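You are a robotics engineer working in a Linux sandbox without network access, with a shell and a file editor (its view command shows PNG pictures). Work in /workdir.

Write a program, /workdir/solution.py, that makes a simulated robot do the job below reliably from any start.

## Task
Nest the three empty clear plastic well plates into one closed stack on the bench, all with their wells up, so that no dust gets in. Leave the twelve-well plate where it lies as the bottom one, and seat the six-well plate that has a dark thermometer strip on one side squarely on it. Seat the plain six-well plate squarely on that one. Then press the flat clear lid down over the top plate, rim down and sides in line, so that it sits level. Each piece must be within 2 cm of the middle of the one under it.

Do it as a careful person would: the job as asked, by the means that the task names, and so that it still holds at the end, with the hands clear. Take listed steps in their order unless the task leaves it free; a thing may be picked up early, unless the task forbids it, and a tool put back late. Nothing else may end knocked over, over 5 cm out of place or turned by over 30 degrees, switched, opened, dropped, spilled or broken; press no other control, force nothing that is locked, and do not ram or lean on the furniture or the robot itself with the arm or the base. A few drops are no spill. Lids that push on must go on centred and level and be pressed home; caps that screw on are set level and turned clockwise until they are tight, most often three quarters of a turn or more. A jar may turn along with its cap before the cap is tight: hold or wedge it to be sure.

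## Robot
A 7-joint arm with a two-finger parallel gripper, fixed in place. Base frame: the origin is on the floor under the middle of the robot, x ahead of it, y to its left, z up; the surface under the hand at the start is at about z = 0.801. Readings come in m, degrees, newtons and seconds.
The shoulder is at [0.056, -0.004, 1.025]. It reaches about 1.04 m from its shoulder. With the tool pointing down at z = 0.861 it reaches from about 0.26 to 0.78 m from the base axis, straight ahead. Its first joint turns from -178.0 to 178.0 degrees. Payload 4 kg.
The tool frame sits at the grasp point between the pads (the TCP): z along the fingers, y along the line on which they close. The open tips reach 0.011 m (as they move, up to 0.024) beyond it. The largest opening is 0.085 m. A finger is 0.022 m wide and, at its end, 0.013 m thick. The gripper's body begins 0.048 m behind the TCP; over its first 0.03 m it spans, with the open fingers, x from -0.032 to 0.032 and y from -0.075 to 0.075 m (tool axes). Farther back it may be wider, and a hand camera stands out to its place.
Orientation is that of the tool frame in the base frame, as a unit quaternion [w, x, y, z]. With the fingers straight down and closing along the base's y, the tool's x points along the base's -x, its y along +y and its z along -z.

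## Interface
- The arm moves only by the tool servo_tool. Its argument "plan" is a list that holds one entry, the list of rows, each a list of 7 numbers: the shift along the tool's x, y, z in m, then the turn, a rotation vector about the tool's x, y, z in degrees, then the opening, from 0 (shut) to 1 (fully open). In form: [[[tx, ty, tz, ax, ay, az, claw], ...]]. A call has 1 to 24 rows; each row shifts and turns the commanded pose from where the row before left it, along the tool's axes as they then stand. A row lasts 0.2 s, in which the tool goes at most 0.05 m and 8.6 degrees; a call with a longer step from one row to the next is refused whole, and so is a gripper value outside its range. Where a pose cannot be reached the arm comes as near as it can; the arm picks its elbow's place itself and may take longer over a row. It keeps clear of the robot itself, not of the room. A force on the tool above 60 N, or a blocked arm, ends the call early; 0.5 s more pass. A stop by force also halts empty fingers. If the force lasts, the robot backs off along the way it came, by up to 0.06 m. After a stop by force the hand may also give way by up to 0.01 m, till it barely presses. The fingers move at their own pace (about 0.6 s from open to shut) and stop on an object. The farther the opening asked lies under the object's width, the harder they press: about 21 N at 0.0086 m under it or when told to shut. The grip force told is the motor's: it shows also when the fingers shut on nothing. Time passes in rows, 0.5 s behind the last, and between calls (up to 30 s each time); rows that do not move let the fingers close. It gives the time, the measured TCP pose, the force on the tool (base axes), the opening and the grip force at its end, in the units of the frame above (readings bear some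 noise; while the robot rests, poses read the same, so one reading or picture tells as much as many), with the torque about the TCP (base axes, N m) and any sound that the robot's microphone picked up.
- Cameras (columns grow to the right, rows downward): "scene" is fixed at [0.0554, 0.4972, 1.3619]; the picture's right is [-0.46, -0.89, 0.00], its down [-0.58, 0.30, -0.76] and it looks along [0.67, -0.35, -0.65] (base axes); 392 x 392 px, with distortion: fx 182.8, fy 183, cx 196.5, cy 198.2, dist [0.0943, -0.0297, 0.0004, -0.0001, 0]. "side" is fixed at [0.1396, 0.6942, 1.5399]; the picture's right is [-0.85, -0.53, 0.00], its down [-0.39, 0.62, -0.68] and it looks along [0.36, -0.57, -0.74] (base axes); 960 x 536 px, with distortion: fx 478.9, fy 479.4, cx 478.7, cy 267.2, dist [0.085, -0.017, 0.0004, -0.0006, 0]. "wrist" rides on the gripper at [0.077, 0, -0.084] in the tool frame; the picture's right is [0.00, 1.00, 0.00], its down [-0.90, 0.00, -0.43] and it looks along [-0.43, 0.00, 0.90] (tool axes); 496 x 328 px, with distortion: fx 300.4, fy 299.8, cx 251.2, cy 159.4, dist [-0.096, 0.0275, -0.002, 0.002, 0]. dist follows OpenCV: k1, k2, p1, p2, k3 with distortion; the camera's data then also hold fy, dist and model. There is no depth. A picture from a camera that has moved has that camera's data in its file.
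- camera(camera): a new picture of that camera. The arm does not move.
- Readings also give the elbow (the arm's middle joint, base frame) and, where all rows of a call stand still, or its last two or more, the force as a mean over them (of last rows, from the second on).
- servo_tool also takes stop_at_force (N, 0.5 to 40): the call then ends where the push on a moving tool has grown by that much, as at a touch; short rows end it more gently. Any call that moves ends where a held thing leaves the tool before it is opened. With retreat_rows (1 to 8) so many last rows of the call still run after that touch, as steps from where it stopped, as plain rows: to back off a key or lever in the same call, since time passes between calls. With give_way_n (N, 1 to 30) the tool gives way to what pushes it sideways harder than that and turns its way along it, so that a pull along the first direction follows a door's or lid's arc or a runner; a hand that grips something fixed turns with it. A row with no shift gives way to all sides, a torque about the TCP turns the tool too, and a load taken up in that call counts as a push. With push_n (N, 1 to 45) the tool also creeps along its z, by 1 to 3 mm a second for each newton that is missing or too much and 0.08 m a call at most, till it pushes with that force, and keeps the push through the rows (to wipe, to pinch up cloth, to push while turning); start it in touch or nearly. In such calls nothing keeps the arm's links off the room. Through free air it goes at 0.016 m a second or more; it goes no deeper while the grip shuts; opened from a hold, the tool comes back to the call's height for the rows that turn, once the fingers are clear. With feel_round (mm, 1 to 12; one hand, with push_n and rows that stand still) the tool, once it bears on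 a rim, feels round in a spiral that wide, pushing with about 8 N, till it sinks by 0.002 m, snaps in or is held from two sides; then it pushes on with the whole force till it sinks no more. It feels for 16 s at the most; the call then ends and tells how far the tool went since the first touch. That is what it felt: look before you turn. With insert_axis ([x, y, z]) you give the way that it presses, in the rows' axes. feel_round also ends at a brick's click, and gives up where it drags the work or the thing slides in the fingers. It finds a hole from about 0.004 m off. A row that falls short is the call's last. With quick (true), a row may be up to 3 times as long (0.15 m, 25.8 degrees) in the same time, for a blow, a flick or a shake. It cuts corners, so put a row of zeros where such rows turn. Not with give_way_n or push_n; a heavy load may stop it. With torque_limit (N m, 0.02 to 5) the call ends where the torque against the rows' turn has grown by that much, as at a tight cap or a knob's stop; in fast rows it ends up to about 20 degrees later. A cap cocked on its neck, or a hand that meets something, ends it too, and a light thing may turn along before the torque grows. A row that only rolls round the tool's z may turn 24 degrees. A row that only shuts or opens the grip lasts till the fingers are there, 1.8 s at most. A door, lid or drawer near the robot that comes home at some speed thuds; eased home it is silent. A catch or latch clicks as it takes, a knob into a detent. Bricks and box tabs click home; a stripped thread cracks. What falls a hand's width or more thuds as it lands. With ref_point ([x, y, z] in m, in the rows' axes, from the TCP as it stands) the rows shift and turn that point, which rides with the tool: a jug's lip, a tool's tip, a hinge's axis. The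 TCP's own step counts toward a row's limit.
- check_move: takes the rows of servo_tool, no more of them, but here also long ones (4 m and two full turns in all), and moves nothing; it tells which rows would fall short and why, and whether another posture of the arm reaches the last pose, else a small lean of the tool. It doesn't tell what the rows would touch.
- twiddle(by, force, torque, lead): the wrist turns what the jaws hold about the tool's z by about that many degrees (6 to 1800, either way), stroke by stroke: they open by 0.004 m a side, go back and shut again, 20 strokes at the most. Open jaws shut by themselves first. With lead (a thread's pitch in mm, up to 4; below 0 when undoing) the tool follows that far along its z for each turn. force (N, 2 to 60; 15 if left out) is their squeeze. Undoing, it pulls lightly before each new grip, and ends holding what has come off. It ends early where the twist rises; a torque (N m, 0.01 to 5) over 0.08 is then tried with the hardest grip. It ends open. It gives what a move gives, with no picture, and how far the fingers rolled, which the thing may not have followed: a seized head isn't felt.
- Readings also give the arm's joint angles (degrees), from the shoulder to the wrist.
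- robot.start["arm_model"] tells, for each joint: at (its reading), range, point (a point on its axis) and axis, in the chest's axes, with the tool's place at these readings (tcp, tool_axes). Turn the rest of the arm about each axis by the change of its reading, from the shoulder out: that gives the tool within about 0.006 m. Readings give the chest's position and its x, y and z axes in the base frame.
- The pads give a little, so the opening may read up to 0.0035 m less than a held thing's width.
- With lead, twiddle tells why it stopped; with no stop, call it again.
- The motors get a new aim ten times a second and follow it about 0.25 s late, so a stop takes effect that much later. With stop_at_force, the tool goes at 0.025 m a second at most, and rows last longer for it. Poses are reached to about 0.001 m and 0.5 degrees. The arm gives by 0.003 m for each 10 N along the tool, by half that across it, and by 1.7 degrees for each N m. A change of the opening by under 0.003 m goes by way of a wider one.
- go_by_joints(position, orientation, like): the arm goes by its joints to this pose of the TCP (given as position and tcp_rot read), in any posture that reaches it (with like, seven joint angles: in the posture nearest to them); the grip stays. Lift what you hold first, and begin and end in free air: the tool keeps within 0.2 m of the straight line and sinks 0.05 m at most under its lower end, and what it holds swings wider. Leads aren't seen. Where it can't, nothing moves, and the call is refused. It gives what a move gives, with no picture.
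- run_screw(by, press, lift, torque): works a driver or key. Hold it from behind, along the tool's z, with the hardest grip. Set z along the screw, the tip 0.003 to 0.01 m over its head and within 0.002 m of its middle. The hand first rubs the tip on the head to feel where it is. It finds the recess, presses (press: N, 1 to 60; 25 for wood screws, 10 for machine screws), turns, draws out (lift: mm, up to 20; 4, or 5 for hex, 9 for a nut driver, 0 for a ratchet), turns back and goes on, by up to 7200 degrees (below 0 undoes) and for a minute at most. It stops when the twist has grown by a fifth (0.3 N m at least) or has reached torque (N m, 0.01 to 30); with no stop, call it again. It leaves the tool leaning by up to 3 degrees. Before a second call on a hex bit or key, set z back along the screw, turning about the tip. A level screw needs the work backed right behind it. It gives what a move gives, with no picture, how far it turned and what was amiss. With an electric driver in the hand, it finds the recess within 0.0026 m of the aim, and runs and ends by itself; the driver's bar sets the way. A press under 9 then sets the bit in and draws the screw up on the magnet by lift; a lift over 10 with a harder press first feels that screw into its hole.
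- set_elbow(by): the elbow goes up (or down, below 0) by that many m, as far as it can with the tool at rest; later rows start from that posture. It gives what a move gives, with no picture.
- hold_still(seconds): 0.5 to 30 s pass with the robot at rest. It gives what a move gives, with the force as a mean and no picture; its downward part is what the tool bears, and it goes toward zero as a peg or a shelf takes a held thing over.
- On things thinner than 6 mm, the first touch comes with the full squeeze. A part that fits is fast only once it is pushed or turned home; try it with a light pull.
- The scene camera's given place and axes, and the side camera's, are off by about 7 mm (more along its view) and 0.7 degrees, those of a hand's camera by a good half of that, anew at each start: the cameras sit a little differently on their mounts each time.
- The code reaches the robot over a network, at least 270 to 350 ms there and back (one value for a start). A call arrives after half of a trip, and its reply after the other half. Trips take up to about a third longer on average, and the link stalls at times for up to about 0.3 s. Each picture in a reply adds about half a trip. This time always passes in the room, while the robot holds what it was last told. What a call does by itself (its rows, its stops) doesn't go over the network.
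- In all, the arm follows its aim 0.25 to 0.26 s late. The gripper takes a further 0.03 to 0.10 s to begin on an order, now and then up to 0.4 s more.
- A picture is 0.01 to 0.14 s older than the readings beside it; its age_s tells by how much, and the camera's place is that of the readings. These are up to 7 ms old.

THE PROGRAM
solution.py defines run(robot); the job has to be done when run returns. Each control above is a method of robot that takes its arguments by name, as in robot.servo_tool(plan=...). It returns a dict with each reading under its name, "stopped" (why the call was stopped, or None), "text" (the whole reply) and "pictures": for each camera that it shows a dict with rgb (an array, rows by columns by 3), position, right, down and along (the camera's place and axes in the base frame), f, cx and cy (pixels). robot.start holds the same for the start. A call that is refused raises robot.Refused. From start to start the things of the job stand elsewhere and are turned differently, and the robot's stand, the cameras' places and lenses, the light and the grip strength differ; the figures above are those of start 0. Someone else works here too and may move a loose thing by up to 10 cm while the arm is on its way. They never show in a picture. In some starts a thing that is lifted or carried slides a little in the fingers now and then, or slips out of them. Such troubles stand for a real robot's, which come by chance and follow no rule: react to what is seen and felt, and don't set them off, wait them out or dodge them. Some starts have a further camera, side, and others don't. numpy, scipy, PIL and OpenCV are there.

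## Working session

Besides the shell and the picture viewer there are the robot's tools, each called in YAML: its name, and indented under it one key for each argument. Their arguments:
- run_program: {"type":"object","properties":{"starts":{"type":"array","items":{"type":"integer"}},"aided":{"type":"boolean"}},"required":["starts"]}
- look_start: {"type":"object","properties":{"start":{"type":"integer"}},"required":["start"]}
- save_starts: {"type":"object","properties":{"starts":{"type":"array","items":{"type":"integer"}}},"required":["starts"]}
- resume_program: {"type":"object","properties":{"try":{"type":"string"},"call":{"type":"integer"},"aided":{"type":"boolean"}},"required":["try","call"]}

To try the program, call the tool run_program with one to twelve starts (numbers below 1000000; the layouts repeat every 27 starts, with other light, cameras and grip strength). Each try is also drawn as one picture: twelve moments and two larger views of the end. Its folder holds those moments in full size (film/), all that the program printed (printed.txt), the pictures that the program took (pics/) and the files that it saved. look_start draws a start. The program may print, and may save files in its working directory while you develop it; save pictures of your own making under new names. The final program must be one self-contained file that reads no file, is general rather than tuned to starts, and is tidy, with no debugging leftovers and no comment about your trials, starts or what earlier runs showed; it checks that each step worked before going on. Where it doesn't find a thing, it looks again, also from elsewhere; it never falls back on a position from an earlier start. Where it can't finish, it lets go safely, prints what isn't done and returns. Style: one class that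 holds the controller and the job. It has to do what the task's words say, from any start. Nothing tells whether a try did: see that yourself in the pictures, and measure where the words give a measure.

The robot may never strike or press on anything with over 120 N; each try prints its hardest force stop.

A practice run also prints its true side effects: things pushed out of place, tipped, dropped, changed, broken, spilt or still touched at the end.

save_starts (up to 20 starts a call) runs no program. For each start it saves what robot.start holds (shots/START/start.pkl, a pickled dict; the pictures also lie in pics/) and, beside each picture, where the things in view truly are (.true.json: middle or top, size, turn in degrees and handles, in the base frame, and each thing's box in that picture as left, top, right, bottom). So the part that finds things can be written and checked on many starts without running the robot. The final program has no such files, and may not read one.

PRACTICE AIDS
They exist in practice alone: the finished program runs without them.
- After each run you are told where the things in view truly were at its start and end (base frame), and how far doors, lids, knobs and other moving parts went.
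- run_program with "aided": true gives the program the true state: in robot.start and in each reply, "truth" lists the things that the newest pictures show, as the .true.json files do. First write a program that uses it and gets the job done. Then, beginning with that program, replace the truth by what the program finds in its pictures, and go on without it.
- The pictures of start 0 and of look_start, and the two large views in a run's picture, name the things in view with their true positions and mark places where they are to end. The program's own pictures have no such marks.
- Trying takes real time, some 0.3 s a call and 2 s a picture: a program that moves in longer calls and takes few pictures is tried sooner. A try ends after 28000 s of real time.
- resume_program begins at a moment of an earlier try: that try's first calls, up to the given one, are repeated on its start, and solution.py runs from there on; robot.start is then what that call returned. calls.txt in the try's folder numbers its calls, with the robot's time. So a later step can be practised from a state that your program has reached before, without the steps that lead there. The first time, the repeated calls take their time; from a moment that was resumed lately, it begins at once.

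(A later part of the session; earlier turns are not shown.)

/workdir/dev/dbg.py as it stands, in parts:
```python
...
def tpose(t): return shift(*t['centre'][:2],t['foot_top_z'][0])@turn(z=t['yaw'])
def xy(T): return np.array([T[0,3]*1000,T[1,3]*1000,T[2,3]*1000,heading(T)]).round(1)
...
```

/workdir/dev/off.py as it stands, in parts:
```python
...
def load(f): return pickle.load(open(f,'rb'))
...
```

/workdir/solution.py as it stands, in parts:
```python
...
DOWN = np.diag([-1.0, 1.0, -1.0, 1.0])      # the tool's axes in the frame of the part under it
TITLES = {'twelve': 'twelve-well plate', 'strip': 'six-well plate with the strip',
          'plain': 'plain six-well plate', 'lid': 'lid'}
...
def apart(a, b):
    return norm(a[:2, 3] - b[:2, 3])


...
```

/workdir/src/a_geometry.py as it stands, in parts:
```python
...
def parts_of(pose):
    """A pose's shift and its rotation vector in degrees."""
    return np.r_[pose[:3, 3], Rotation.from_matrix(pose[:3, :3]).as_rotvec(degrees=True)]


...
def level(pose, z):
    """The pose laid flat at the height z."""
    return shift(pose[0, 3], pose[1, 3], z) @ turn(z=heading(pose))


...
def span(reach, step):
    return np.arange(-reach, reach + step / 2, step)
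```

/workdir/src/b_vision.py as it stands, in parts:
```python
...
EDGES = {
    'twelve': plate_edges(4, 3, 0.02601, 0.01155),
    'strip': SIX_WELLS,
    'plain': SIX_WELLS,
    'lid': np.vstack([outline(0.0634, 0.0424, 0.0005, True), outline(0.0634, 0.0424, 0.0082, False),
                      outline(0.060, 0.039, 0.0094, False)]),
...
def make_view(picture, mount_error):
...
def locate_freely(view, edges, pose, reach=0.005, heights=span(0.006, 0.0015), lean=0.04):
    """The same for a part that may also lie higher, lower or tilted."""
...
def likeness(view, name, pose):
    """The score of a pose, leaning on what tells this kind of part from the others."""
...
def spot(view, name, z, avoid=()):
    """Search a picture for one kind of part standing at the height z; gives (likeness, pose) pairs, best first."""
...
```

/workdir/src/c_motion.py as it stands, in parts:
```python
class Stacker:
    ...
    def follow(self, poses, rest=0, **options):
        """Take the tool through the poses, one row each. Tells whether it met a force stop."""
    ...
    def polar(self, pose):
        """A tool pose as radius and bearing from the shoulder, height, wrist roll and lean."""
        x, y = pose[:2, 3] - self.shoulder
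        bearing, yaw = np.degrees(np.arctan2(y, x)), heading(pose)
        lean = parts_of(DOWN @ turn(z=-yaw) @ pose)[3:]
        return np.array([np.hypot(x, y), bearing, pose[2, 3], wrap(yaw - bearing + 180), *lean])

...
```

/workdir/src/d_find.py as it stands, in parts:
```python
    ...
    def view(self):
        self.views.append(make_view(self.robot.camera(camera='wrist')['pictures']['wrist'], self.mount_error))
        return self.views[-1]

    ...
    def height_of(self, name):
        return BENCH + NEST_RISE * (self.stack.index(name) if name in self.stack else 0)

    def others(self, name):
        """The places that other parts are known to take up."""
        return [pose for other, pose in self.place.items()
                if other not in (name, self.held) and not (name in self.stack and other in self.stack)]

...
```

```bash
cd /workdir; cat src/c_motion.py; cat src/d_find.py; cat src/e_plates.py; cat dev/dbg.py; cat dev/g2.py
```

```text
class Stacker:
    """The arm's controller and the job."""

    def __init__(self, robot):
        self.robot = robot
        self.now = robot.start
        self.aim = self.tool()
        self.opening = JAW
        self.shoulder = (np.array(self.now['chest position']) + self.now['arm_model']['point'][1])[:2]
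        self.mount = inv(self.aim) @ make_view(robot.start['pictures']['wrist'], np.zeros(6)).pose
        self.mount_error = np.zeros(6)
        self.views = deque(maxlen=12)
        self.stations = cycle(self.survey_poses())
        self.hints = []             # (likeness, name, pose) from wide views, not yet looked at closely
        self.place = {}             # the last known pose of each part
        self.stack = ['twelve']
        self.held, self.grasp = None, None      # the part in the hand, and its pose in the tool's frame

    # ---- moving ----

    def tool(self):
        """The measured pose of the tool."""
        w, x, y, z = self.now['tcp_rot']
        return twist([*self.now['position'], *Rotation.from_quat([x, y, z, w]).as_rotvec()])

    def force(self):
        return np.array(self.now.get('mean force', self.now['wrist_force']))

    def follow(self, poses, rest=0, **options):
        """Take the tool through the poses, one row each. Tells whether it met a force stop."""
        poses = list(poses)
        poses += [poses[-1] if poses else self.aim] * rest
        for first in range(0, len(poses), 24):
            rows = []
            for pose in poses[first:first + 24]:
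                rows.append([*parts_of(inv(self.aim) @ pose).tolist(), self.opening / JAW])
                self.aim = pose
            self.now = self.robot.servo_tool(plan=[rows], **options)
            stop = self.now['stopped']
            miss = parts_of(inv(self.aim) @ self.tool())
            short = (norm(miss[:3]) > 0.008 or norm(miss[3:]) > 3) and norm(self.force()) < 4
            if stop or short or 'push_n' in options:
                self.aim = self.tool()
            if stop and ('left the tool' in stop or 'stop_at_force' not in options):
                raise RuntimeError(f'the move was stopped: {stop}')
            if stop:
                return True
            if short and 'push_n' not in options:
                print('SHORT', miss, self.now['text'])  #D
                raise RuntimeError('the arm fell short of a pose')
        return False

    def move(self, goal, step=0.04, swing=8.0, rest=0, **options):
        """Go straight to the goal, by at most step and swing (degrees) in a row."""
        way = parts_of(inv(self.aim) @ goal)
        count = int(max(norm(way[:3]) / step, norm(way[3:]) / swing)) + 1
        way[3:] = np.radians(way[3:])
        return self.follow([self.aim @ twist(way * i / count) for i in range(1, count + 1)], rest, **options)

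    def rise(self, by, **options):
        return self.move(shift(z=by) @ self.aim, **options)

    def set_jaws(self, opening):
        self.opening = opening
        self.follow([], rest=2)

    def settle(self, goal, tolerance=0.0004):
        """Nudge the tool until it is measured at the goal."""
        for _ in range(6):
            miss = parts_of(inv(self.tool()) @ goal)
            if norm(miss[:2]) < tolerance and abs(miss[2]) < 0.001 and norm(miss[3:]) < 0.3:
                return
            self.move(self.aim @ twist([*0.6 * miss[:3], *np.radians(0.5 * miss[3:])]), rest=2)

    def press(self, newtons, poses=(), rest=5):
        """Push straight down with this force while going through the poses."""
        self.follow(poses, rest, push_n=newtons, insert_axis=(-self.aim[2, :3]).tolist())
        self.aim = shift(z=-0.0003 * self.force()[2]) @ self.aim

    def polar(self, pose):
        """A tool pose as radius and bearing from the shoulder, height, wrist roll and lean."""
        x, y = pose[:2, 3] - self.shoulder
        bearing, yaw = np.degrees(np.arctan2(y, x)), heading(pose)
        lean = parts_of(DOWN @ turn(z=-yaw) @ pose)[3:]
        return np.array([np.hypot(x, y), bearing, pose[2, 3], wrap(yaw - bearing + 180), *lean])

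    def from_polar(self, radius, bearing, z, roll, *lean):
        above = shift(*self.shoulder) @ turn(z=bearing) @ shift(radius, 0, z)
        return above @ turn(z=roll - 180) @ DOWN @ turn(*lean)

    def roll(self):
        """The wrist's roll, counted on as its joint does; at 0 the camera stands out away from the robot."""
        joint = self.now['joint angles'][6]
        return joint + wrap(self.polar(self.aim)[3] - joint)

    def travel(self, goal, height=0.91):
        """Go to the goal above the things on the bench, swinging and turning only near the robot."""
        start, end = self.polar(self.aim), self.polar(goal)
        start[3] = self.roll()
        if abs(end[3]) > 172 and end[3] * start[3] < 0:
            end[3] -= np.sign(end[3]) * 360
        stops = [start, end]
        if apart(self.aim, goal) > 0.03 or abs(end[3] - start[3]) > 10:
            up, over = start.copy(), end.copy()
            up[2], over[2] = max(start[2], height), max(end[2], height)
            stops = [start, up, over, end]
            if apart(self.aim, goal) > 0.25 or abs(end[3] - start[3]) > 45:
                stops[2:2] = [np.r_[min(stop[0], 0.53), stop[1:]] for stop in (up, over)]
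        poses = []
        for a, b in zip(stops, stops[1:]):
            d = b - a
            length = norm([d[0], np.radians(d[1]) * max(a[0], b[0]), d[2]])
            count = int(np.ceil(max(length / 0.045, (abs(d[1] + d[3]) + norm(d[4:])) / 8.2)))
            poses += [self.from_polar(*(a + d * i / count)) for i in range(1, count + 1)]
        self.follow(poses, rest=2)

    def facing(self, part):
        """The part's pose or its half turn, whichever suits the wrist and keeps the camera on the robot's side."""
        options = [part, part @ turn(z=180)]
        radius, _, _, roll = self.polar(part @ DOWN)[:4]
        rolls = np.array([roll, wrap(roll + 180)])
        if radius > 0.5:
            cost = abs(rolls - self.roll()) + 1000 * (abs(rolls) < 85)
        else:
            cost = abs(rolls - self.roll()) + 1000 * (abs(rolls) > 160)
        return options[cost.argmin()]

    # ---- finding ----

    def view(self):
        self.views.append(make_view(self.robot.camera(camera='wrist')['pictures']['wrist'], self.mount_error))
        return self.views[-1]

    def survey_poses(self):
        """Three different rounds of views over all of the bench that the arm can reach."""
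        for offset, lower, roll in ((0, 0, 0), (0.5, 0.02, 20), (-0.25, 0.01, -20)):
            for bearing in np.arange(55, -60, -27) + 27 * offset:
                yield self.from_polar(0.48, bearing, 0.985 - lower, roll, 0, 5, 0)
            for bearing in np.arange(62, -70, -18) + 18 * offset:
                yield self.from_polar(0.56, bearing, 0.945 - lower, roll, 0, 45, 0)

    def height_of(self, name):
        return BENCH + NEST_RISE * (self.stack.index(name) if name in self.stack else 0)

    def others(self, name):
        """The places that other parts are known to take up."""
        return [pose for other, pose in self.place.items()
                if other not in (name, self.held) and not (name in self.stack and other in self.stack)]

    def take_hints(self, wanted):
        """Note what a wide view shows of the wanted part and of those not yet seen."""
        view = self.view()
        names = {wanted} | {name for name in ('twelve', 'plain', 'lid') if name not in self.place}
        if 'strip' in names:
            names.discard('plain')
        for name in names:
            for fit, pose in spot(view, name, self.height_of(name), self.others(name)):
                if fit > 0.2 and self.polar(pose @ DOWN)[0] < 0.88:
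                    self.hints.append((fit, name, pose))
                    print('   hint', name, '%.2f' % fit, xy(pose))  #D

    def best_hints(self, name, least):
        while True:
            hints = [hint for hint in self.hints if EDGES[hint[1]] is EDGES[name] and hint[0] > least
                     and abs(hint[2][2, 3] - self.height_of(name)) < 0.005]
            if not hints:
                return
            pose = max(hints, key=itemgetter(0))[2]
            self.hints = [hint for hint in self.hints if EDGES[hint[1]] is not EDGES[name] or apart(hint[2], pose) > 0.03]
            yield pose

    def guesses(self, name):
        """Where a part may be: where it was last seen, near there, or anywhere on the bench."""
        if name in self.place:
            yield self.place[name]
            radius, bearing = self.polar(self.place[name] @ DOWN)[:2]
            self.travel(self.from_polar(np.clip(radius, 0.3, 0.56), bearing, 1.0, 0, 0,
                                        np.interp(radius, [0.3, 0.56, 0.7], [20, 20, 45]), 0))
            self.take_hints(name)
            yield from self.best_hints(name, 0.25)
        for count, station in enumerate(islice(self.stations, 39)):
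            yield from self.best_hints(name, 0.3 if count < 13 else 0.2)
            self.travel(station)
            self.take_hints(name)

    def look_over(self, pose, aside=(0, 0)):
        """A close view of a part; one that is out of reach is seen from the robot's side."""
        goal = level(pose, pose[2, 3]) @ shift(*aside, 0.085) @ DOWN
        radius, bearing, z, roll = self.polar(goal)[:4]
        if radius > REACH + 0.02:
            roll = np.copysign(165, self.roll())
        self.travel(self.from_polar(min(radius, REACH), bearing, z, roll, 0, 0, 0))
        return self.view()

    def inspect(self, name, guess):
        """The pose of such a part at or near the guess, measured from right over it, or None."""
        z, misses = self.height_of(name), 0
        for _ in range(5):
            guess = self.facing(level(guess, z))
            view = self.look_over(guess, (-0.03 * misses, 0))
            found = spot(view, name, z, self.others(name))
            print('   inspect', name, [('%.2f' % f, xy(p)) for f, p in found])  #D
            if not found or found[0][0] < 0.38:
                if misses or not found or found[0][0] < 0.22:
                    return None
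                misses += 1
                continue
            pose = min((pose for fit, pose in found if fit > 0.8 * found[0][0]), key=lambda pose: apart(pose, guess))
            off = wrap(heading(pose) - heading(guess), 180)
            pose = pose @ turn(z=heading(guess) + off - heading(pose))
            if apart(pose, guess) < 0.02 and abs(off) < 10:
                return pose
            guess = pose
        return None

    def has_strip(self, pose):
        """Whether a six-well plate bears the dark strip; looks at its long sides until both have been seen well."""
        radius = self.polar(pose @ DOWN)[0]
        for aside in ((0, 0.075), (0, -0.075), (-0.03, 0.11), (-0.03, -0.11), None):
            signs = np.zeros((1, 2, 2))
            for view in self.views:
                seen = locate(view, SIX_WELLS, pose, 0.003, 0.02)
                if likeness(view, 'strip', seen) > 0.28:
                    signs = np.vstack([signs, [strip_signs(view, seen)]])
            weights = signs[..., 1].sum(0)
            darker = (signs[..., 0] * signs[..., 1]).sum(0) / np.maximum(weights, 1e-6)
            print('   strip', darker, weights)  #D
            if aside is None or ((darker > 0.2) & (weights > 2)).any() or ((darker < 0.05) & (weights > 2)).all():
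                return darker.max() > 0.1
            goal = self.polar(pose @ shift(*aside, 0.09) @ DOWN)
            goal[0] = min(goal[0], max(radius - 0.01, 0.55), REACH)
            self.travel(self.from_polar(*goal))
            self.view()

    def find(self, name):
        for guess in self.guesses(name):
            pose = self.inspect(name, guess)
            if pose is None:
                continue
            self.hints = [hint for hint in self.hints if not overlap(hint[2], pose)]
            unsure = name == 'strip' and name not in self.stack and (
                name not in self.place or apart(pose, self.place[name]) > 0.02)
            if unsure:
                last_view, over = self.views[-1], self.aim
                if not self.has_strip(pose):
                    self.place['plain'] = pose
                    continue
                if self.views[-1] is not last_view:
                    self.travel(over)
                    self.view()
            self.place[name] = pose
            return pose
        raise LookupError(f'the {TITLES[name]} was not found')

    def calibrate(self):
        """Learn how the camera sits on the hand from four views of the twelve-well plate."""
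        for _ in range(3):
            pose, views = self.find('twelve'), []
            radius, bearing = self.polar(pose @ DOWN)[:2]
            side = 1 if self.roll() > 0 else -1
            for roll, x, y, z in ((150, 0, 0, 0.89), (90, 0, 0.04, 0.93), (30, 0.02, -0.04, 0.91), (-30, 0, 0, 0.89)):
                self.travel(self.from_polar(radius, bearing, z, side * roll, 0, 0, 0) @ shift(x, y), height=0.89)
                views.append(self.view())
            error, pose = calibrate(views, EDGES['twelve'], pose)
            print('   cal', error[:3] * 1e3, np.degrees(error[3:]), np.array([score(view, EDGES['twelve'], pose) for view in views]))  #D
            if min(score(view, EDGES['twelve'], pose) for view in views) > 0.35:
                self.mount_error, self.place['twelve'] = error, pose
                self.views.clear()
                return
        raise LookupError('the views of the twelve-well plate do not agree')

    # ---- handling ----

    def tool_in(self, view):
        """The tool's pose at the moment of a picture."""
        return view.pose @ inv(self.mount @ twist(self.mount_error))

    def measure_grasp(self, view):
        """Bring the held part's pose in the hand up to date."""
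        tool, edges = self.tool_in(view), EDGES[self.held]
        pose = locate_freely(view, edges, tool @ self.grasp)
        print('   grasp %.2f' % score(view, edges, pose), parts_of(DOWN @ inv(tool) @ pose) * [1e3, 1e3, 1e3, 1, 1, 1])  #D
        if score(view, edges, pose) < 0.33:
            raise RuntimeError(f'the {TITLES[self.held]} is not where it should be in the hand')
        self.grasp = inv(tool) @ pose

    def take_plate(self, name, pose):
        """Pinch the wall between the plate's two middle wells."""
        self.opening = 0.026
        self.move(pose @ shift(z=0.052) @ DOWN, rest=2)
        if self.move(pose @ shift(z=0.031) @ DOWN, step=0.005, stop_at_force=4):
            raise RuntimeError('the fingers did not go into the wells')
        self.set_jaws(0.0155)
        self.set_jaws(0.0)
        self.log('shut')  #D
        if not 0.009 < self.now['gripper_width'] < 0.017:
            raise RuntimeError('the fingers missed the plate')
        self.held, self.grasp = name, inv(self.tool()) @ pose
        self.measure_grasp(self.view())
        self.rise(0.008, step=0.004)

    def seat_plate(self):
        """Lower the held plate on to the stack and work it in under a light push."""
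        for _ in range(3):
            base = self.find(self.stack[-1])
            self.measure_grasp(self.views[-1])
            seat = base @ shift(z=NEST_RISE) @ inv(self.grasp)
            self.move(shift(z=0.008) @ seat, step=0.02, rest=2)
            self.settle(shift(z=0.006) @ seat)
            self.log('above', seat)  #D
            if not self.rise(-0.011, step=0.002, stop_at_force=3):
                continue
            self.log('touch', seat)  #D
            self.press(6)
            self.log('press', seat)  #D
            for radius in (0.0012, 0.0022, None):
                if self.tool()[2, 3] - seat[2, 3] < 0.0005:
                    self.place[self.held] = base @ shift(z=NEST_RISE)
                    return
                if radius:
                    angles = np.linspace(0, 2 * np.pi, 13)
                    self.press(6, [shift(radius * np.cos(a), radius * np.sin(a)) @ self.aim for a in angles] + [self.aim])
                    self.log('circle', seat)  #D
            self.rise(0.012, step=0.004)
        raise RuntimeError(f'the {TITLES[self.held]} did not drop into its seat')

    def release_plate(self):
        self.move(self.tool())
        self.held = None
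        self.set_jaws(0.026)
        self.rise(0.025, step=0.008)
        self.opening = JAW

    def misfit(self, name):
        """How a part lies on the top plate of the stack, as a shift and turn from that plate's frame."""
        view, under = self.look_over(self.place[name]), self.stack[-1]
        base = locate(view, EDGES[under], self.place[under], 0.006, 0.04)
        pose = locate_freely(view, EDGES[name], base @ shift(z=NEST_RISE))
        print('   misfit %.2f %.2f' % (score(view, EDGES[under], base), score(view, EDGES[name], pose)), parts_of(inv(base) @ pose) * [1e3, 1e3, 1e3, 1, 1, 1])  #D
        self.place[under], self.place[name] = base, pose
        return parts_of(inv(base) @ pose)



import pickle, time
np.set_printoptions(suppress=True,precision=2,linewidth=170)
NAMES={'six-well plate with thermometer strip':'strip','twelve-well plate':'twelve','six-well plate':'plain','well plate lid':'lid'}
class Spy:
    def __init__(s,r): s.r=r; s.start=r.start; s.Refused=r.Refused; s.truth={}; s.n=0; s.tag='v'; s.note(r.start)
    def note(s,x):
        t=x.get('truth') or []
        for y in (t.get('things',[]) if isinstance(t,dict) else t):
            if y['name'] in NAMES: s.truth[NAMES[y['name']]]=y
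        if 'position' in x: s.last=x
        return x
    def camera(s,camera):
        x=s.note(s.r.camera(camera=camera))
        if camera=='wrist':
            pickle.dump(dict(x['pictures'][camera],truth=dict(s.truth),seen=[NAMES[y['name']] for y in (x.get('truth') or []) if y['name'] in NAMES] if isinstance(x.get('truth'),list) else None,tcp=s.last['position'],rot=s.last['tcp_rot'],w=s.last['gripper_width']),open(f'{s.n:03d}_{s.tag}.pkl','wb')); s.n+=1
        return x
    def __getattr__(s,k): return lambda **kw: s.note(getattr(s.r,k)(**kw))
def tpose(t): return shift(*t['centre'][:2],t['foot_top_z'][0])@turn(z=t['yaw'])
def xy(T): return np.array([T[0,3]*1000,T[1,3]*1000,T[2,3]*1000,heading(T)]).round(1)
def log(s,tag,ref=None):
    ref=s.aim if ref is None else ref; d=parts_of(DOWN@inv(ref)@s.tool()@DOWN)*[1e3,1e3,1e3,1,1,1]; R=(ref@DOWN)[:3,:3]
    print('%5.0f %-8s'%(s.now['time'],tag),d.round(1),'F',(s.force()@R).round(1),'M',(np.array(s.now['moment'])@R).round(2),'w %.1f'%(s.now['gripper_width']*1e3),'STOP' if s.now['stopped'] else '',*[s.now[k] for k in s.now if 'sound' in k or 'heard' in k])
def told(s,*names):
    t=s.robot.truth
    print('      TRUE',*['%s %s %s t%s %s'%(n,np.round(np.array(t[n]['centre'])*1e3).astype(int),t[n]['yaw'],t[n]['tilt'],t[n]['foot_top_z']) for n in names if n in t])
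try: Stacker.log=log; Stacker.told=told
except NameError: pass
def run(robot):
    r=Spy(robot); s=Stacker(r)
    s.calibrate()
    for name in ('strip','plain'):
        pose=s.find(name); s.take_plate(name,pose); s.seat_plate(); s.release_plate(); s.misfit(name); s.stack.append(name); s.told(*s.stack)
    s.find('lid'); s.told('lid'); s.log('end')
    print('STATE',repr(dict(err=s.mount_error.tolist(),place={k:v.round(6).tolist() for k,v in s.place.items()})),file=open('state.txt','w'))
```

```bash
cd /workdir; ls runs/017_start0/ runs/017_start0/* | head -50; cut -c1-200 runs/017_start0/*/printed.txt 2>/dev/null | head -80; cut -c1-200 runs/017_start0/printed.txt | head -80
```

```text
runs/017_start0/000_v.pkl
runs/017_start0/001_v.pkl
runs/017_start0/002_v.pkl
runs/017_start0/003_v.pkl
runs/017_start0/004_v.pkl
runs/017_start0/005_v.pkl
runs/017_start0/006_v.pkl
runs/017_start0/007_v.pkl
runs/017_start0/008_v.pkl
runs/017_start0/009_v.pkl
runs/017_start0/010_v.pkl
runs/017_start0/011_v.pkl
runs/017_start0/012_v.pkl
runs/017_start0/013_v.pkl
runs/017_start0/014_v.pkl
runs/017_start0/015_v.pkl
runs/017_start0/016_v.pkl
runs/017_start0/017_v.pkl
runs/017_start0/018_v.pkl
runs/017_start0/calls.txt
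runs/017_start0/film.png
runs/017_start0/printed.txt
runs/017_start0/solution.py

runs/017_start0/:
000_v.pkl
001_v.pkl
002_v.pkl
003_v.pkl
004_v.pkl
005_v.pkl
006_v.pkl
007_v.pkl
008_v.pkl
009_v.pkl
010_v.pkl
011_v.pkl
012_v.pkl
013_v.pkl
014_v.pkl
015_v.pkl
016_v.pkl
017_v.pkl
018_v.pkl
calls.txt
film
film.png
pics
printed.txt
solution.py
   hint twelve 0.60 [486.9 224.8 800.  149.3]
   inspect twelve [('0.32', array([481.7, 225.5, 800. , 149.1]))]
   inspect twelve [('0.34', array([481.4, 225.5, 800. , 149.3]))]
   hint plain 0.40 [656.9 167.9 800.   52. ]
   hint twelve 0.33 [483.6 224.2 800.  149.3]
   inspect twelve [('0.32', array([481.7, 225.5, 800. , 149.2]))]
   inspect twelve [('0.33', array([481.6, 226. , 800. , 149.4]))]
   hint lid 0.41 [ 645.9 -125.2  800.    35.6]
   hint plain 0.37 [654.2 170.5 800.   51.9]
   hint lid 0.39 [ 644.2 -121.6  800.    35.7]
   hint lid 0.44 [419.1 499.5 800.   92.3]
   hint lid 0.26 [338.4 479.6 800.   92.1]
   hint plain 0.46 [417.9 497.8 800.   92.2]
   hint lid 0.49 [414.4 498.  800.   92.4]
   hint plain 0.35 [415.3 497.1 800.   92.3]
   hint lid 0.27 [660.2 163.8 800.   52. ]
   hint plain 0.28 [656.6 166.  800.   52.1]
   hint lid 0.53 [653.5 167.8 800.   52.1]
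   hint lid 0.44 [ 645.9 -127.3  800.    35.8]
   hint plain 0.45 [653.5 167.2 800.   52.1]
   hint lid 0.54 [ 642.7 -125.7  800.    35.8]
   hint lid 0.38 [ 647.2 -119.1  800.    35.8]
   hint plain 0.53 [418.7 500.2 800.   92.1]
   hint lid 0.53 [485.7 222.2 800.  149.3]
   hint twelve 0.56 [486.1 223.8 800.  149.4]
SHORT [-0.   -0.   -0.03  0.17  0.19 -3.35] time: 103.6
position: [0.4846, 0.2258, 0.9112]
tcp_rot: [-0.001, 0.972, -0.236, 0.002]
wrist_force: [0.3, 0.2, -0.3]
moment: [0.03, 0.0, -0.04]
gripper_width: 0.0852
gripper_force: 0.1
joint angles: [65.9, 81.6, 118.5, 93.1, 100.9, -117.4, -175.2]
elbow: [0.2434, 0.374, 1.0823]
out of reach, approached as far as the arm can: row 12 (row 12: joint 6, 7 at its end (1 is at the shoulder); short by 0.004 m and 3.0 degrees)
joints allow a turn about the tool's z of: [0.0, -360.0]
chest position: [0.0001, 0.0, 1.0249]
chest axes: [[1.0, 0.0, 0.0], [0.0, 1.0, 0.0], [0.0, 0.0, 1.0]]
Traceback (most recent call last):
  File "solution.py", line 777, in run
    s.calibrate()
    ~~~~~~~~~~~^^
  File "solution.py", line 661, in calibrate
    pose, views = self.find('twelve'), []
                  ~~~~~~~~~^^^^^^^^^^
  File "solution.py", line 640, in find
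    pose = self.inspect(name, guess)
  File "solution.py", line 603, in inspect
    view = self.look_over(guess, (-0.03 * misses, 0))
  File "solution.py", line 595, in look_over
    self.travel(self.from_polar(min(radius, REACH), bearing, z, roll, 0, 0, 0))
    ~~~~~~~~~~~^^^^^^^^^^^^^^^^^^^^^^^^^^^^^^^^^^^^^^^^^^^^^^^^^^^^^^^^^^^^^^^^
  File "solution.py", line 518, in travel
    self.follow(poses, rest=2)
    ~~~~~~~~~~~^^^^^^^^^^^^^^^
  File "solution.py", line 453, in follow
    raise RuntimeError('the arm fell short of a pose')
RuntimeError: the arm fell short of a pose
```

```bash
cd /workdir; cat dev/off.py; head -30 runs/017_start0/calls.txt; python -c "
import pickle
s=pickle.load(open('shots/0/start.pkl','rb'))
print(s['arm_model'])
print(s['text'])
"
```

```text
import pickle,glob,sys,time,json
exec(open('src/a_geometry.py').read()); exec(open('src/b_vision.py').read()); exec(open('dev/dbg.py').read())
def load(f): return pickle.load(open(f,'rb'))
def draw(P,V,items,k=2):
    im=cv2.resize(P['rgb'][...,::-1],None,fx=k,fy=k,interpolation=cv2.INTER_CUBIC)
    for (E,T),col in zip(items,[(0,0,255),(255,0,0),(0,160,0),(255,0,255),(0,200,200)]*4):
        for u in shown(V,E,T)[1]: cv2.circle(im,tuple(np.round((u+.5)*k-.5).astype(int).tolist()),1,col,-1)
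    return im
def getcal(d):
    Ps=[load(f) for f in sorted(glob.glob(d+'/*_cal.pkl'))]; Vs=[make_view(P,np.zeros(6)) for P in Ps]
    T=level(tpose(Ps[-1]['truth']['twelve']),0.8); cal,T2=calibrate(Vs,EDGES['twelve'],T@twist([.003,-.002,0,0,0,.01]))
    print(d,'cal',cal[:3]*1000,np.degrees(cal[3:]),'pose-truth',xy(T2)-xy(T),np.array([score(V,EDGES['twelve'],T2) for V in Vs])); return cal
1 4.4 s servo_tool
2 4.7 s camera
3 11.5 s servo_tool
4 11.8 s camera
5 14.8 s servo_tool
6 15.1 s camera
7 19.2 s servo_tool
8 19.5 s camera
9 25.2 s servo_tool
10 25.6 s camera
11 28.2 s servo_tool
12 28.6 s camera
13 32.0 s servo_tool
14 32.3 s camera
15 36.8 s servo_tool
16 37.1 s camera
17 41.0 s servo_tool
18 41.3 s camera
19 49.0 s servo_tool
20 50.4 s servo_tool
21 50.7 s camera
22 55.7 s servo_tool
23 56.1 s camera
24 60.9 s servo_tool
25 61.3 s camera
26 65.8 s servo_tool
27 66.1 s camera
28 70.5 s servo_tool
29 70.8 s camera
30 74.8 s servo_tool
{'at': [-43.2, 46.0, -84.77, 85.51, 45.77, 89.35, 140.04], 'range': [[-175.0, 175.0], [-126.0, 126.0], [-175.0, 175.0], [2.0, 145.0], [-175.0, 175.0], [-117.0, 117.0], [-175.0, 175.0]], 'point': [[0.06, 0.0, -0.1284], [0.0563, -0.0039, 0.0], [0.1623, -0.1122, 0.1462], [0.2698, -0.2123, 0.2969], [0.4267, -0.075, 0.2991], [0.5078, -0.0069, 0.298], [0.5078, -0.0068, 0.1305]], 'axis': [[0.0, 0.0, 1.0], [0.6845, 0.729, 0.0], [-0.5243, 0.4924, -0.6947], [-0.4419, 0.54, 0.7163], [-0.7666, -0.642, 0.011], [-0.642, 0.7667, -0.0003], [-0.0005, 0.0, 1.0]], 'slides': [False, False, False, False, False, False, False], 'tcp': [0.5079, -0.0068, -0.0115], 'tool_axes': [[-1.0, 0.0003, -0.0005], [0.0003, 1.0, 0.0], [0.0005, 0.0, -1.0]]}
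time: 0.0
position: [0.5079, -0.0067, 1.0133]
tcp_rot: [0.0, 0.0, 1.0, 0.0]
wrist_force: [-0.1, -0.2, 0.3]
moment: [-0.01, -0.01, -0.01]
gripper_width: 0.0852
gripper_force: 0.1
joint angles: [-43.2, 46.0, -84.8, 85.5, 45.8, 89.3, 140.0]
elbow: [0.2686, -0.2114, 1.3206]
chest position: [0.0001, 0.0, 1.0249]
chest axes: [[1.0, 0.0, 0.0], [0.0, 1.0, 0.0], [0.0, 0.0, 1.0]]
```

```bash
cd /workdir; cat > dev/t9.py <<'E'
exec(open('dev/off.py').read())
for d in ('runs/017_start0','runs/017_start1'):
  for f in sorted(glob.glob(d+'/*.pkl'))[:4]:
    P=load(f); V=make_view(P,np.zeros(6))
    T=level(tpose(P['truth']['twelve']),.8)
    for fit,pose in spot(V,'twelve',.8)[:1]:
        F=locate_freely(V,EDGES['twelve'],pose,heights=span(0.009,0.0015))
        print(f,'%.2f'%fit,xy(pose)-xy(T),'free %.2f'%likeness(V,'twelve',F),parts_of(inv(pose)@F)*[1e3,1e3,1e3,1,1,1])
E
python dev/t9.py; cut -c1-200 runs/017_start1/printed.txt | head -20
```

```text
runs/017_start0/000_v.pkl 0.60 [ 2.9 -1.2  0.   0.3] free 0.62 [ 1.4  -0.88  1.62 -0.27 -0.51  0.05]
runs/017_start0/001_v.pkl 0.32 [-2.3 -0.5  0.   0.1] free 0.70 [-1.92 -0.57  2.97 -0.51  0.12  0.11]
runs/017_start0/002_v.pkl 0.34 [-2.6 -0.5  0.   0.3] free 0.67 [-2.22 -0.27  2.85 -0.43  0.22 -0.13]
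runs/017_start0/003_v.pkl 0.33 [-0.4 -1.8  0.   0.3] free 0.43 [-0.33 -1.75  4.77 -2.61  0.25  0.03]
runs/017_start1/000_v.pkl 0.38 [-8.2 -4.2  0.   0.2] free 0.42 [ 1.81  1.82  3.32 -0.16  0.13 -0.03]
runs/017_start1/001_v.pkl 0.35 [-7.3  1.9  0.   0. ] free 0.82 [ 1.58 -0.38  3.03  0.04  0.01  0.05]
runs/017_start1/002_v.pkl 0.31 [-6.4  2.5  0.   0.2] free 0.85 [ 0.82 -0.7   3.24  0.24  0.08 -0.17]
runs/017_start1/003_v.pkl 0.08 [379.3 -76.7   0.  115.4] free 0.05 [ 4.65 -0.92  4.18 -0.53  0.48 -0.25]
   hint plain 0.58 [425.2 391.1 800.  160.9]
   hint lid 0.51 [424.2 390.5 800.  160.6]
   hint twelve 0.38 [195.8 234.8 800.    7.2]
   inspect twelve [('0.35', array([196.7, 240.9, 800. ,   7. ]))]
   inspect twelve [('0.31', array([197.6, 241.5, 800. ,   7.2]))]
   hint plain 0.57 [603.5 130.9 800.  122.1]
   hint plain 0.39 [423.8 395.6 800.  160.9]
   hint lid 0.50 [603.7 129.5 800.  122.2]
   hint plain 0.48 [603.9 135.3 800.  121.9]
   hint lid 0.59 [601.  139.7 800.  121.8]
   hint lid 0.34 [471.9  -7.5 800.   92.4]
   hint lid 0.25 [329.1 434.3 800.   71.1]
   hint plain 0.69 [424.1 391.8 800.  161. ]
   hint lid 0.51 [423.6 391.9 800.  161.2]
   hint plain 0.54 [603.  131.7 800.  122.3]
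   hint lid 0.22 [767.1 200.1 800.  135.2]
   hint plain 0.60 [602.8 133.1 800.  122. ]
   hint lid 0.57 [603.3 134.5 800.  121.9]
   hint lid 0.21 [763.7 199.9 800.  134.1]
   hint plain 0.44 [428.2 388.2 800.  160.8]
```

```bash
cd /workdir; python - <<'E'
import re
p='src/d_find.py'; s=open(p).read()
s=s.replace('''        view = self.view()
        names = {wanted} | {name for name in ('twelve', 'plain', 'lid') if name not in self.place}
        if 'strip' in names:
            names.discard('plain')
        for name in names:
            for fit, pose in spot(view, name, self.height_of(name), self.others(name)):
                if fit > 0.2 and self.polar(pose @ DOWN)[0] < 0.88:
                    self.hints.append((fit, name, pose))
                    print('   hint', name, '%.2f' % fit, xy(pose))  #D
''','''        view = self.view()
        names = [name for name in TITLES if name == wanted or name not in self.place]
        if 'strip' in names and 'plain' in names:
            names.remove('plain')
        for name in names:
            for fit, pose in spot(view, name, self.height_of(name), self.others(name)):
                if fit > 0.2 and self.polar(pose @ DOWN)[0] < 0.88:
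                    self.hints.append((fit, name, pose))
        plates = [pose for fit, name, pose in self.hints if name != 'lid' and fit > 0.35]
        self.hints = [hint for hint in self.hints if hint[1] != 'lid' or all(apart(hint[2], p) > 0.04 for p in plates)]
        print('   hints', *['%s %.2f %s' % (n, f, xy(p)[[0, 1, 3]].astype(int)) for f, n, p in self.hints[-4:]])  #D
''')
s=s.replace('''            found = spot(view, name, z, self.others(name))
''','''            found = spot(view, name, z, self.others(name))
            if not self.mount_error.any():
                found = [(likeness(view, name, locate_freely(view, EDGES[name], pose, heights=span(0.009, 0.0015))), pose)
                         for _, pose in found[:1]]
''')
open(p,'w').write(s)
p='src/c_motion.py'; s=open(p).read()
s=s.replace('''        self.follow(poses, rest=2)

    def facing''','''        self.follow(poses, rest=2)
        if abs(self.now['joint angles'][2]) > 25:
            print('   elbow', self.now['time'], self.now['joint angles'], self.now['position'])  #D
            self.now = self.robot.set_elbow(by=0.4)
            print('        ', self.now['time'], self.now['joint angles'], self.now['position'], self.now['text'][-150:] if self.now['stopped'] else '')  #D

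    def facing''')
open(p,'w').write(s)
E
cat src/[a-e]_*.py dev/dbg.py dev/g2.py > solution.py
```

```text
(no output)
```

run_program:
  starts: [0]
  aided: true

```text
start 0: the program crashed; ended at 178 s after 87 calls; force stops 0; side effects: plate was dropped, not set down; picture: runs/018_start0/film.png
truly, at the start (base frame, m): six-well plate with thermometer strip middle [0.417, 0.5, 0.81], turned 92.0 degrees; twelve-well plate middle [0.484, 0.226, 0.81], turned 149.0 degrees; six-well plate middle [0.656, 0.168, 0.81], turned 51.0 degrees; well plate lid middle [0.645, -0.124, 0.805], turned -145.0 degrees; labeller power switch middle [0.586, 0.302, 0.839], turned to 60.0 degrees (shut 0.0, open 60.0); reset button middle [0.56, 0.328, 0.834], slid to -0.0 (shut 0.0, open 0.004); feed button middle [0.534, 0.355, 0.834], slid to -0.0 (shut 0.0, open 0.004); read button middle [0.873, -0.049, 0.814], slid to -0.0 (shut 0.0, open 0.004); apply button middle [0.507, 0.381, 0.834], slid to -0.0 (shut 0.0, open 0.004)
truly, at the end (base frame, m): six-well plate with thermometer strip middle [0.486, 0.224, 0.828], turned 149.0 degrees; twelve-well plate middle [0.486, 0.224, 0.81], turned 149.0 degrees; six-well plate middle [0.522, 0.079, 0.81], turned 49.0 degrees; well plate lid middle [0.645, -0.124, 0.805], turned -145.0 degrees; labeller power switch middle [0.586, 0.302, 0.839], turned to 60.0 degrees (shut 0.0, open 60.0); reset button middle [0.56, 0.328, 0.834], slid to -0.0 (shut 0.0, open 0.004); feed button middle [0.534, 0.355, 0.834], slid to -0.0 (shut 0.0, open 0.004); apply button middle [0.507, 0.381, 0.834], slid to -0.0 (shut 0.0, open 0.004); read button middle [0.873, -0.049, 0.814], slid to -0.0 (shut 0.0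, open 0.004); lab beaker middle [0.94, 0.184, 0.847], turned -45.0 degrees; spare label reel middle [0.916, 0.364, 0.847], turned -45.0 degrees; printer cover middle [0.608, 0.556, 1.012], turned to -0.0 degrees (shut 0.0, open 165.0); shaker power switch middle [0.994, 0.1, 0.861], turned to -0.0 degrees (shut 0.0, open 60.0)
truly, parts that move: labeller power switch turns from 0 (shut) to 60 (open) degrees: 60 at the start, 60 to 60 on the way, 60 at the end; reset button slides from 0 (shut) to 4 (open) mm: -0 at the start, -0 to -0 on the way, -0 at the end; feed button slides from 0 (shut) to 4 (open) mm: -0 at the start, -0 to -0 on the way, -0 at the end; read button slides from 0 (shut) to 4 (open) mm: -0 at the start, -0 to -0 on the way, -0 at the end; apply button slides from 0 (shut) to 4 (open) mm: -0 at the start, -0 to -0 on the way, -0 at the end; print head lever turns from 0 (shut) to 85 (open) degrees: -0 at the start, -0 to -0 on the way, -0 at the end; printer cover turns from 0 (shut) to 165 (open) degrees: -0 at the start, -0 to -0 on the way, -0 at the end; ribbon supply knob turns from 0 (shut) to 360 (open) degrees: 0 at the start, 0 to 0 on the way, 0 at the end
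0.35  -0.06]
  139 above    [ 0.3 -0.1  5.5 -0.1  0.1  0.2] F [ 0.1  0.1 -0.2] M [-0.01 -0.01  0.02] w 12.0 
  141 touch    [ 0.2 -0.4  2.5 -0.   0.1  0.2] F [ 0.2  0.4 -0.6] M [ 0.01  0.06 -0.02] w 12.0 STOP
  143 press    [-0.1 -0.6  2.4 -0.   0.1  0.2] F [0.4 1.2 5.3] M [ 0.05 -0.05 -0.01] w 12.0 
  148 circle   [-1.  -0.9  2.3 -0.3  0.2  0.2] F [-0.8  0.   5.7] M [ 0.05 -0.06  0.01] w 12.0 
  152 circle   [-1.1 -0.1  0.2 -0.1  0.2  0.2] F [-1.7 -0.   5. ] M [-0.01 -0.12 -0.  ] w 12.0 
   elbow 157.7 [7.4, 35.8, -33.0, 90.7, -158.4, -60.2, 102.1] [0.4856, 0.2259, 0.9033]
         159.0 [11.3, 34.4, -26.4, 90.9, -163.0, -59.1, 106.0] [0.4855, 0.2258, 0.9032] 
   misfit 0.46 0.63 [ 0.03 -0.04 18.35  0.17 -0.01  0.02]
      TRUE twelve [486 224 810] 149.0 t0 [0.8, 0.82] strip [486 224 828] 149.0 t0 [0.818, 0.838]
   elbow 164.2 [2.7, 53.9, -31.8, 58.0, -154.2, -74.6, 21.2] [0.6547, 0.1687, 0.8834]
         166.0 [9.1, 51.2, -15.4, 58.4, -167.8, -72.1, 28.7] [0.6546, 0.1689, 0.8836] 
   inspect plain [('0.75', array([656.8, 168.1, 800. ,  51.3]))]
  173 shut     [-0.3  0.3 -1.7  0.1  0.2 -0.2] F [ 0.2  0.2 -0.2] M [-0.01  0.08 -0.02] w 12.0 
   grasp 0.74 [  0.62  -0.51 -29.02   0.25  -0.26  -0.13]
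Traceback (most recent call last):
  File "solution.py", line 788, in run
    pose=s.find(name); s.take_plate(name,pose); s.seat_plate(); s.release_plate(); s.misfit(name); s.stack.append(name); s.told(*s.stack)
                                                ~~~~~~~~~~~~^^
  File "solution.py", line 717, in seat_plate
    base = self.find(self.stack[-1])
  File "solution.py", line 649, in find
    pose = self.inspect(name, guess)
  File "solution.py", line 609, in inspect
    view = self.look_over(guess, (-0.03 * misses, 0))
  File "solution.py", line 601, in look_over
    self.travel(self.from_polar(min(radius, REACH), bearing, z, roll, 0, 0, 0))
    ~~~~~~~~~~~^^^^^^^^^^^^^^^^^^^^^^^^^^^^^^^^^^^^^^^^^^^^^^^^^^^^^^^^^^^^^^^^
  File "solution.py", line 518, in travel
    self.follow(poses, rest=2)
    ~~~~~~~~~~~^^^^^^^^^^^^^^^
  File "solution.py", line 448, in follow
    raise RuntimeError(f'the move was stopped: {stop}')
RuntimeError: the move was stopped: stopped in row 7: the held thing left the tool; the commanded pose is now the measured one
```

```bash
cd /workdir; cut -c1-200 runs/018_start0/printed.txt | head -48; tail -12 runs/018_start0/calls.txt
```

```text
   elbow 4.3 [26.0, 28.7, -44.4, 89.4, 22.8, 65.7, -19.6] [0.3334, 0.3896, 0.9845]
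         6.3 [41.4, 23.7, -19.5, 90.0, 9.1, 62.8, -7.8] [0.3333, 0.3899, 0.9845] 
   hints twelve 0.59 [487 224 149]
   inspect twelve [('0.72', array([482. , 225.5, 800. , 149.1]))]
   elbow 16.9 [46.1, 33.6, 28.2, 94.4, -18.3, 56.5, -133.4] [0.4829, 0.2247, 0.8893]
         18.4 [39.8, 32.4, 18.3, 94.1, -11.8, 55.2, -139.2] [0.483, 0.2248, 0.8895] 
   elbow 28.4 [10.8, 35.0, -27.0, 93.1, 18.4, 56.3, 14.5] [0.4817, 0.225, 0.8889]
         29.9 [16.5, 33.4, -17.9, 93.3, 12.1, 55.1, 20.0] [0.4817, 0.2255, 0.889] 
   cal [-2.4  -2.62  2.29] [-0.21  0.38  0.81] [0.71 0.58 0.58 0.66]
   hints strip 0.48 [657 167  51] lid 0.41 [ 645 -125   35]
   elbow 40.8 [26.4, 51.2, 25.5, 59.1, -20.2, 73.5, -132.4] [0.6581, 0.1663, 0.8856]
         42.2 [22.1, 50.3, 15.1, 58.8, -11.9, 72.3, -137.2] [0.6581, 0.1662, 0.8857] 
   inspect strip [('0.77', array([656.9, 167.8, 800. ,  51.3]))]
   strip [0. 0.] [0.86 1.53]
   strip [0. 0.] [2.86 1.69]
   strip [0. 0.] [2.86 1.69]
   strip [0. 0.] [4.86 3.57]
   hints lid 0.41 [ 645 -125   35] lid 0.38 [ 645 -125   35]
   hints lid 0.41 [ 645 -125   35] lid 0.38 [ 645 -125   35]
   hints lid 0.41 [ 645 -125   35] lid 0.38 [ 645 -125   35] strip 0.53 [416 499  91] lid 0.28 [337 468  91]
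   elbow 82.6 [38.0, 55.1, -40.4, 59.8, -146.4, -75.3, 18.1] [0.4183, 0.4993, 0.8838]
         84.5 [47.6, 50.5, -15.7, 60.0, -166.9, -71.1, 29.5] [0.4182, 0.4998, 0.8835] 
   inspect strip [('0.68', array([417.1, 499.7, 800. ,  91.6]))]
   strip [0.13 0.  ] [3.03 1.56]
   elbow 87.7 [44.8, 47.4, -31.8, 70.9, -155.1, -68.5, 14.2] [0.3431, 0.4979, 0.8887]
         89.5 [55.0, 44.0, -10.7, 71.4, -171.5, -65.5, 25.3] [0.3433, 0.4978, 0.8885] 
   strip [0.23 0.  ] [5.03 1.68]
   elbow 92.3 [42.3, 52.6, -29.1, 59.6, -155.9, -73.2, 23.2] [0.4177, 0.4997, 0.8838]
         94.1 [50.6, 49.8, -8.9, 60.2, -172.5, -70.7, 32.7] [0.4175, 0.4997, 0.884] 
  101 shut     [-1.1 -1.  -1.2 -0.3  0.2 -0.1] F [-0.2  0.1 -0.1] M [ 0.03 -0.01  0.02] w 12.7 
   grasp 0.71 [  1.5   -0.34 -29.49   0.48  -0.28   0.46]
   elbow 106.4 [-3.4, 44.7, -54.7, 92.4, -140.2, -64.2, 87.2] [0.4839, 0.2263, 0.8848]
         108.7 [16.6, 34.1, -18.0, 93.1, -167.5, -54.8, 109.9] [0.4841, 0.2264, 0.8847] 
   inspect twelve [('0.54', array([485.1, 225.6, 800. , 148.6]))]
   grasp 0.68 [  0.9   -0.41 -29.53   0.52  -0.14  -0.05]
  113 above    [ 0.   0.1  6.4 -0.   0.1  0. ] F [-0.1 -0.1 -0.5] M [ 0.02  0.02 -0.04] w 12.1 
  115 touch    [-1.4 -0.6  2.4  0.1 -0.   0. ] F [-0.8 -0.1 -0. ] M [-0.02  0.03 -0.01] w 12.1 STOP
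  117 press    [-1.6 -0.7  2.3  0.1  0.1  0. ] F [ 0.7 -0.2  5.2] M [ 0.07 -0.   -0.02] w 12.1 
  122 circle   [-2.2 -0.8  2.3 -0.1  0.3  0. ] F [-0.6 -0.6  5.6] M [ 0.05 -0.01  0.01] w 12.1 
  126 circle   [-2.5 -0.3  1.  -0.   0.2  0. ] F [-1.5  0.5  5.4] M [ 0.09 -0.03 -0.02] w 12.1 
   elbow 129.3 [8.4, 36.9, -31.5, 92.7, -157.9, -57.0, 101.6] [0.4835, 0.2261, 0.8836]
         130.7 [12.2, 35.5, -25.1, 92.8, -162.6, -55.8, 105.6] [0.4833, 0.226, 0.8834] 
   inspect twelve [('0.55', array([485.9, 224.9, 800. , 148.7])), ('0.01', array([525.3, 295. , 800. , 148.7]))]
   grasp 0.66 [  0.53  -0.39 -33.22   0.48  -0.35  -0.06]
  139 above    [ 0.3 -0.1  5.5 -0.1  0.1  0.2] F [ 0.1  0.1 -0.2] M [-0.01 -0.01  0.02] w 12.0 
  141 touch    [ 0.2 -0.4  2.5 -0.   0.1  0.2] F [ 0.2  0.4 -0.6] M [ 0.01  0.06 -0.02] w 12.0 STOP
  143 press    [-0.1 -0.6  2.4 -0.   0.1  0.2] F [0.4 1.2 5.3] M [ 0.05 -0.05 -0.01] w 12.0 
  148 circle   [-1.  -0.9  2.3 -0.3  0.2  0.2] F [-0.8  0.   5.7] M [ 0.05 -0.06  0.01] w 12.0 
76 159.0 s set_elbow
77 159.3 s camera
78 164.2 s servo_tool
79 166.0 s set_elbow
80 166.3 s camera
81 168.7 s servo_tool
82 170.5 s servo_tool
83 171.9 s servo_tool
84 173.4 s servo_tool
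85 173.7 s camera
86 175.4 s servo_tool
87 177.6 s servo_tool
```

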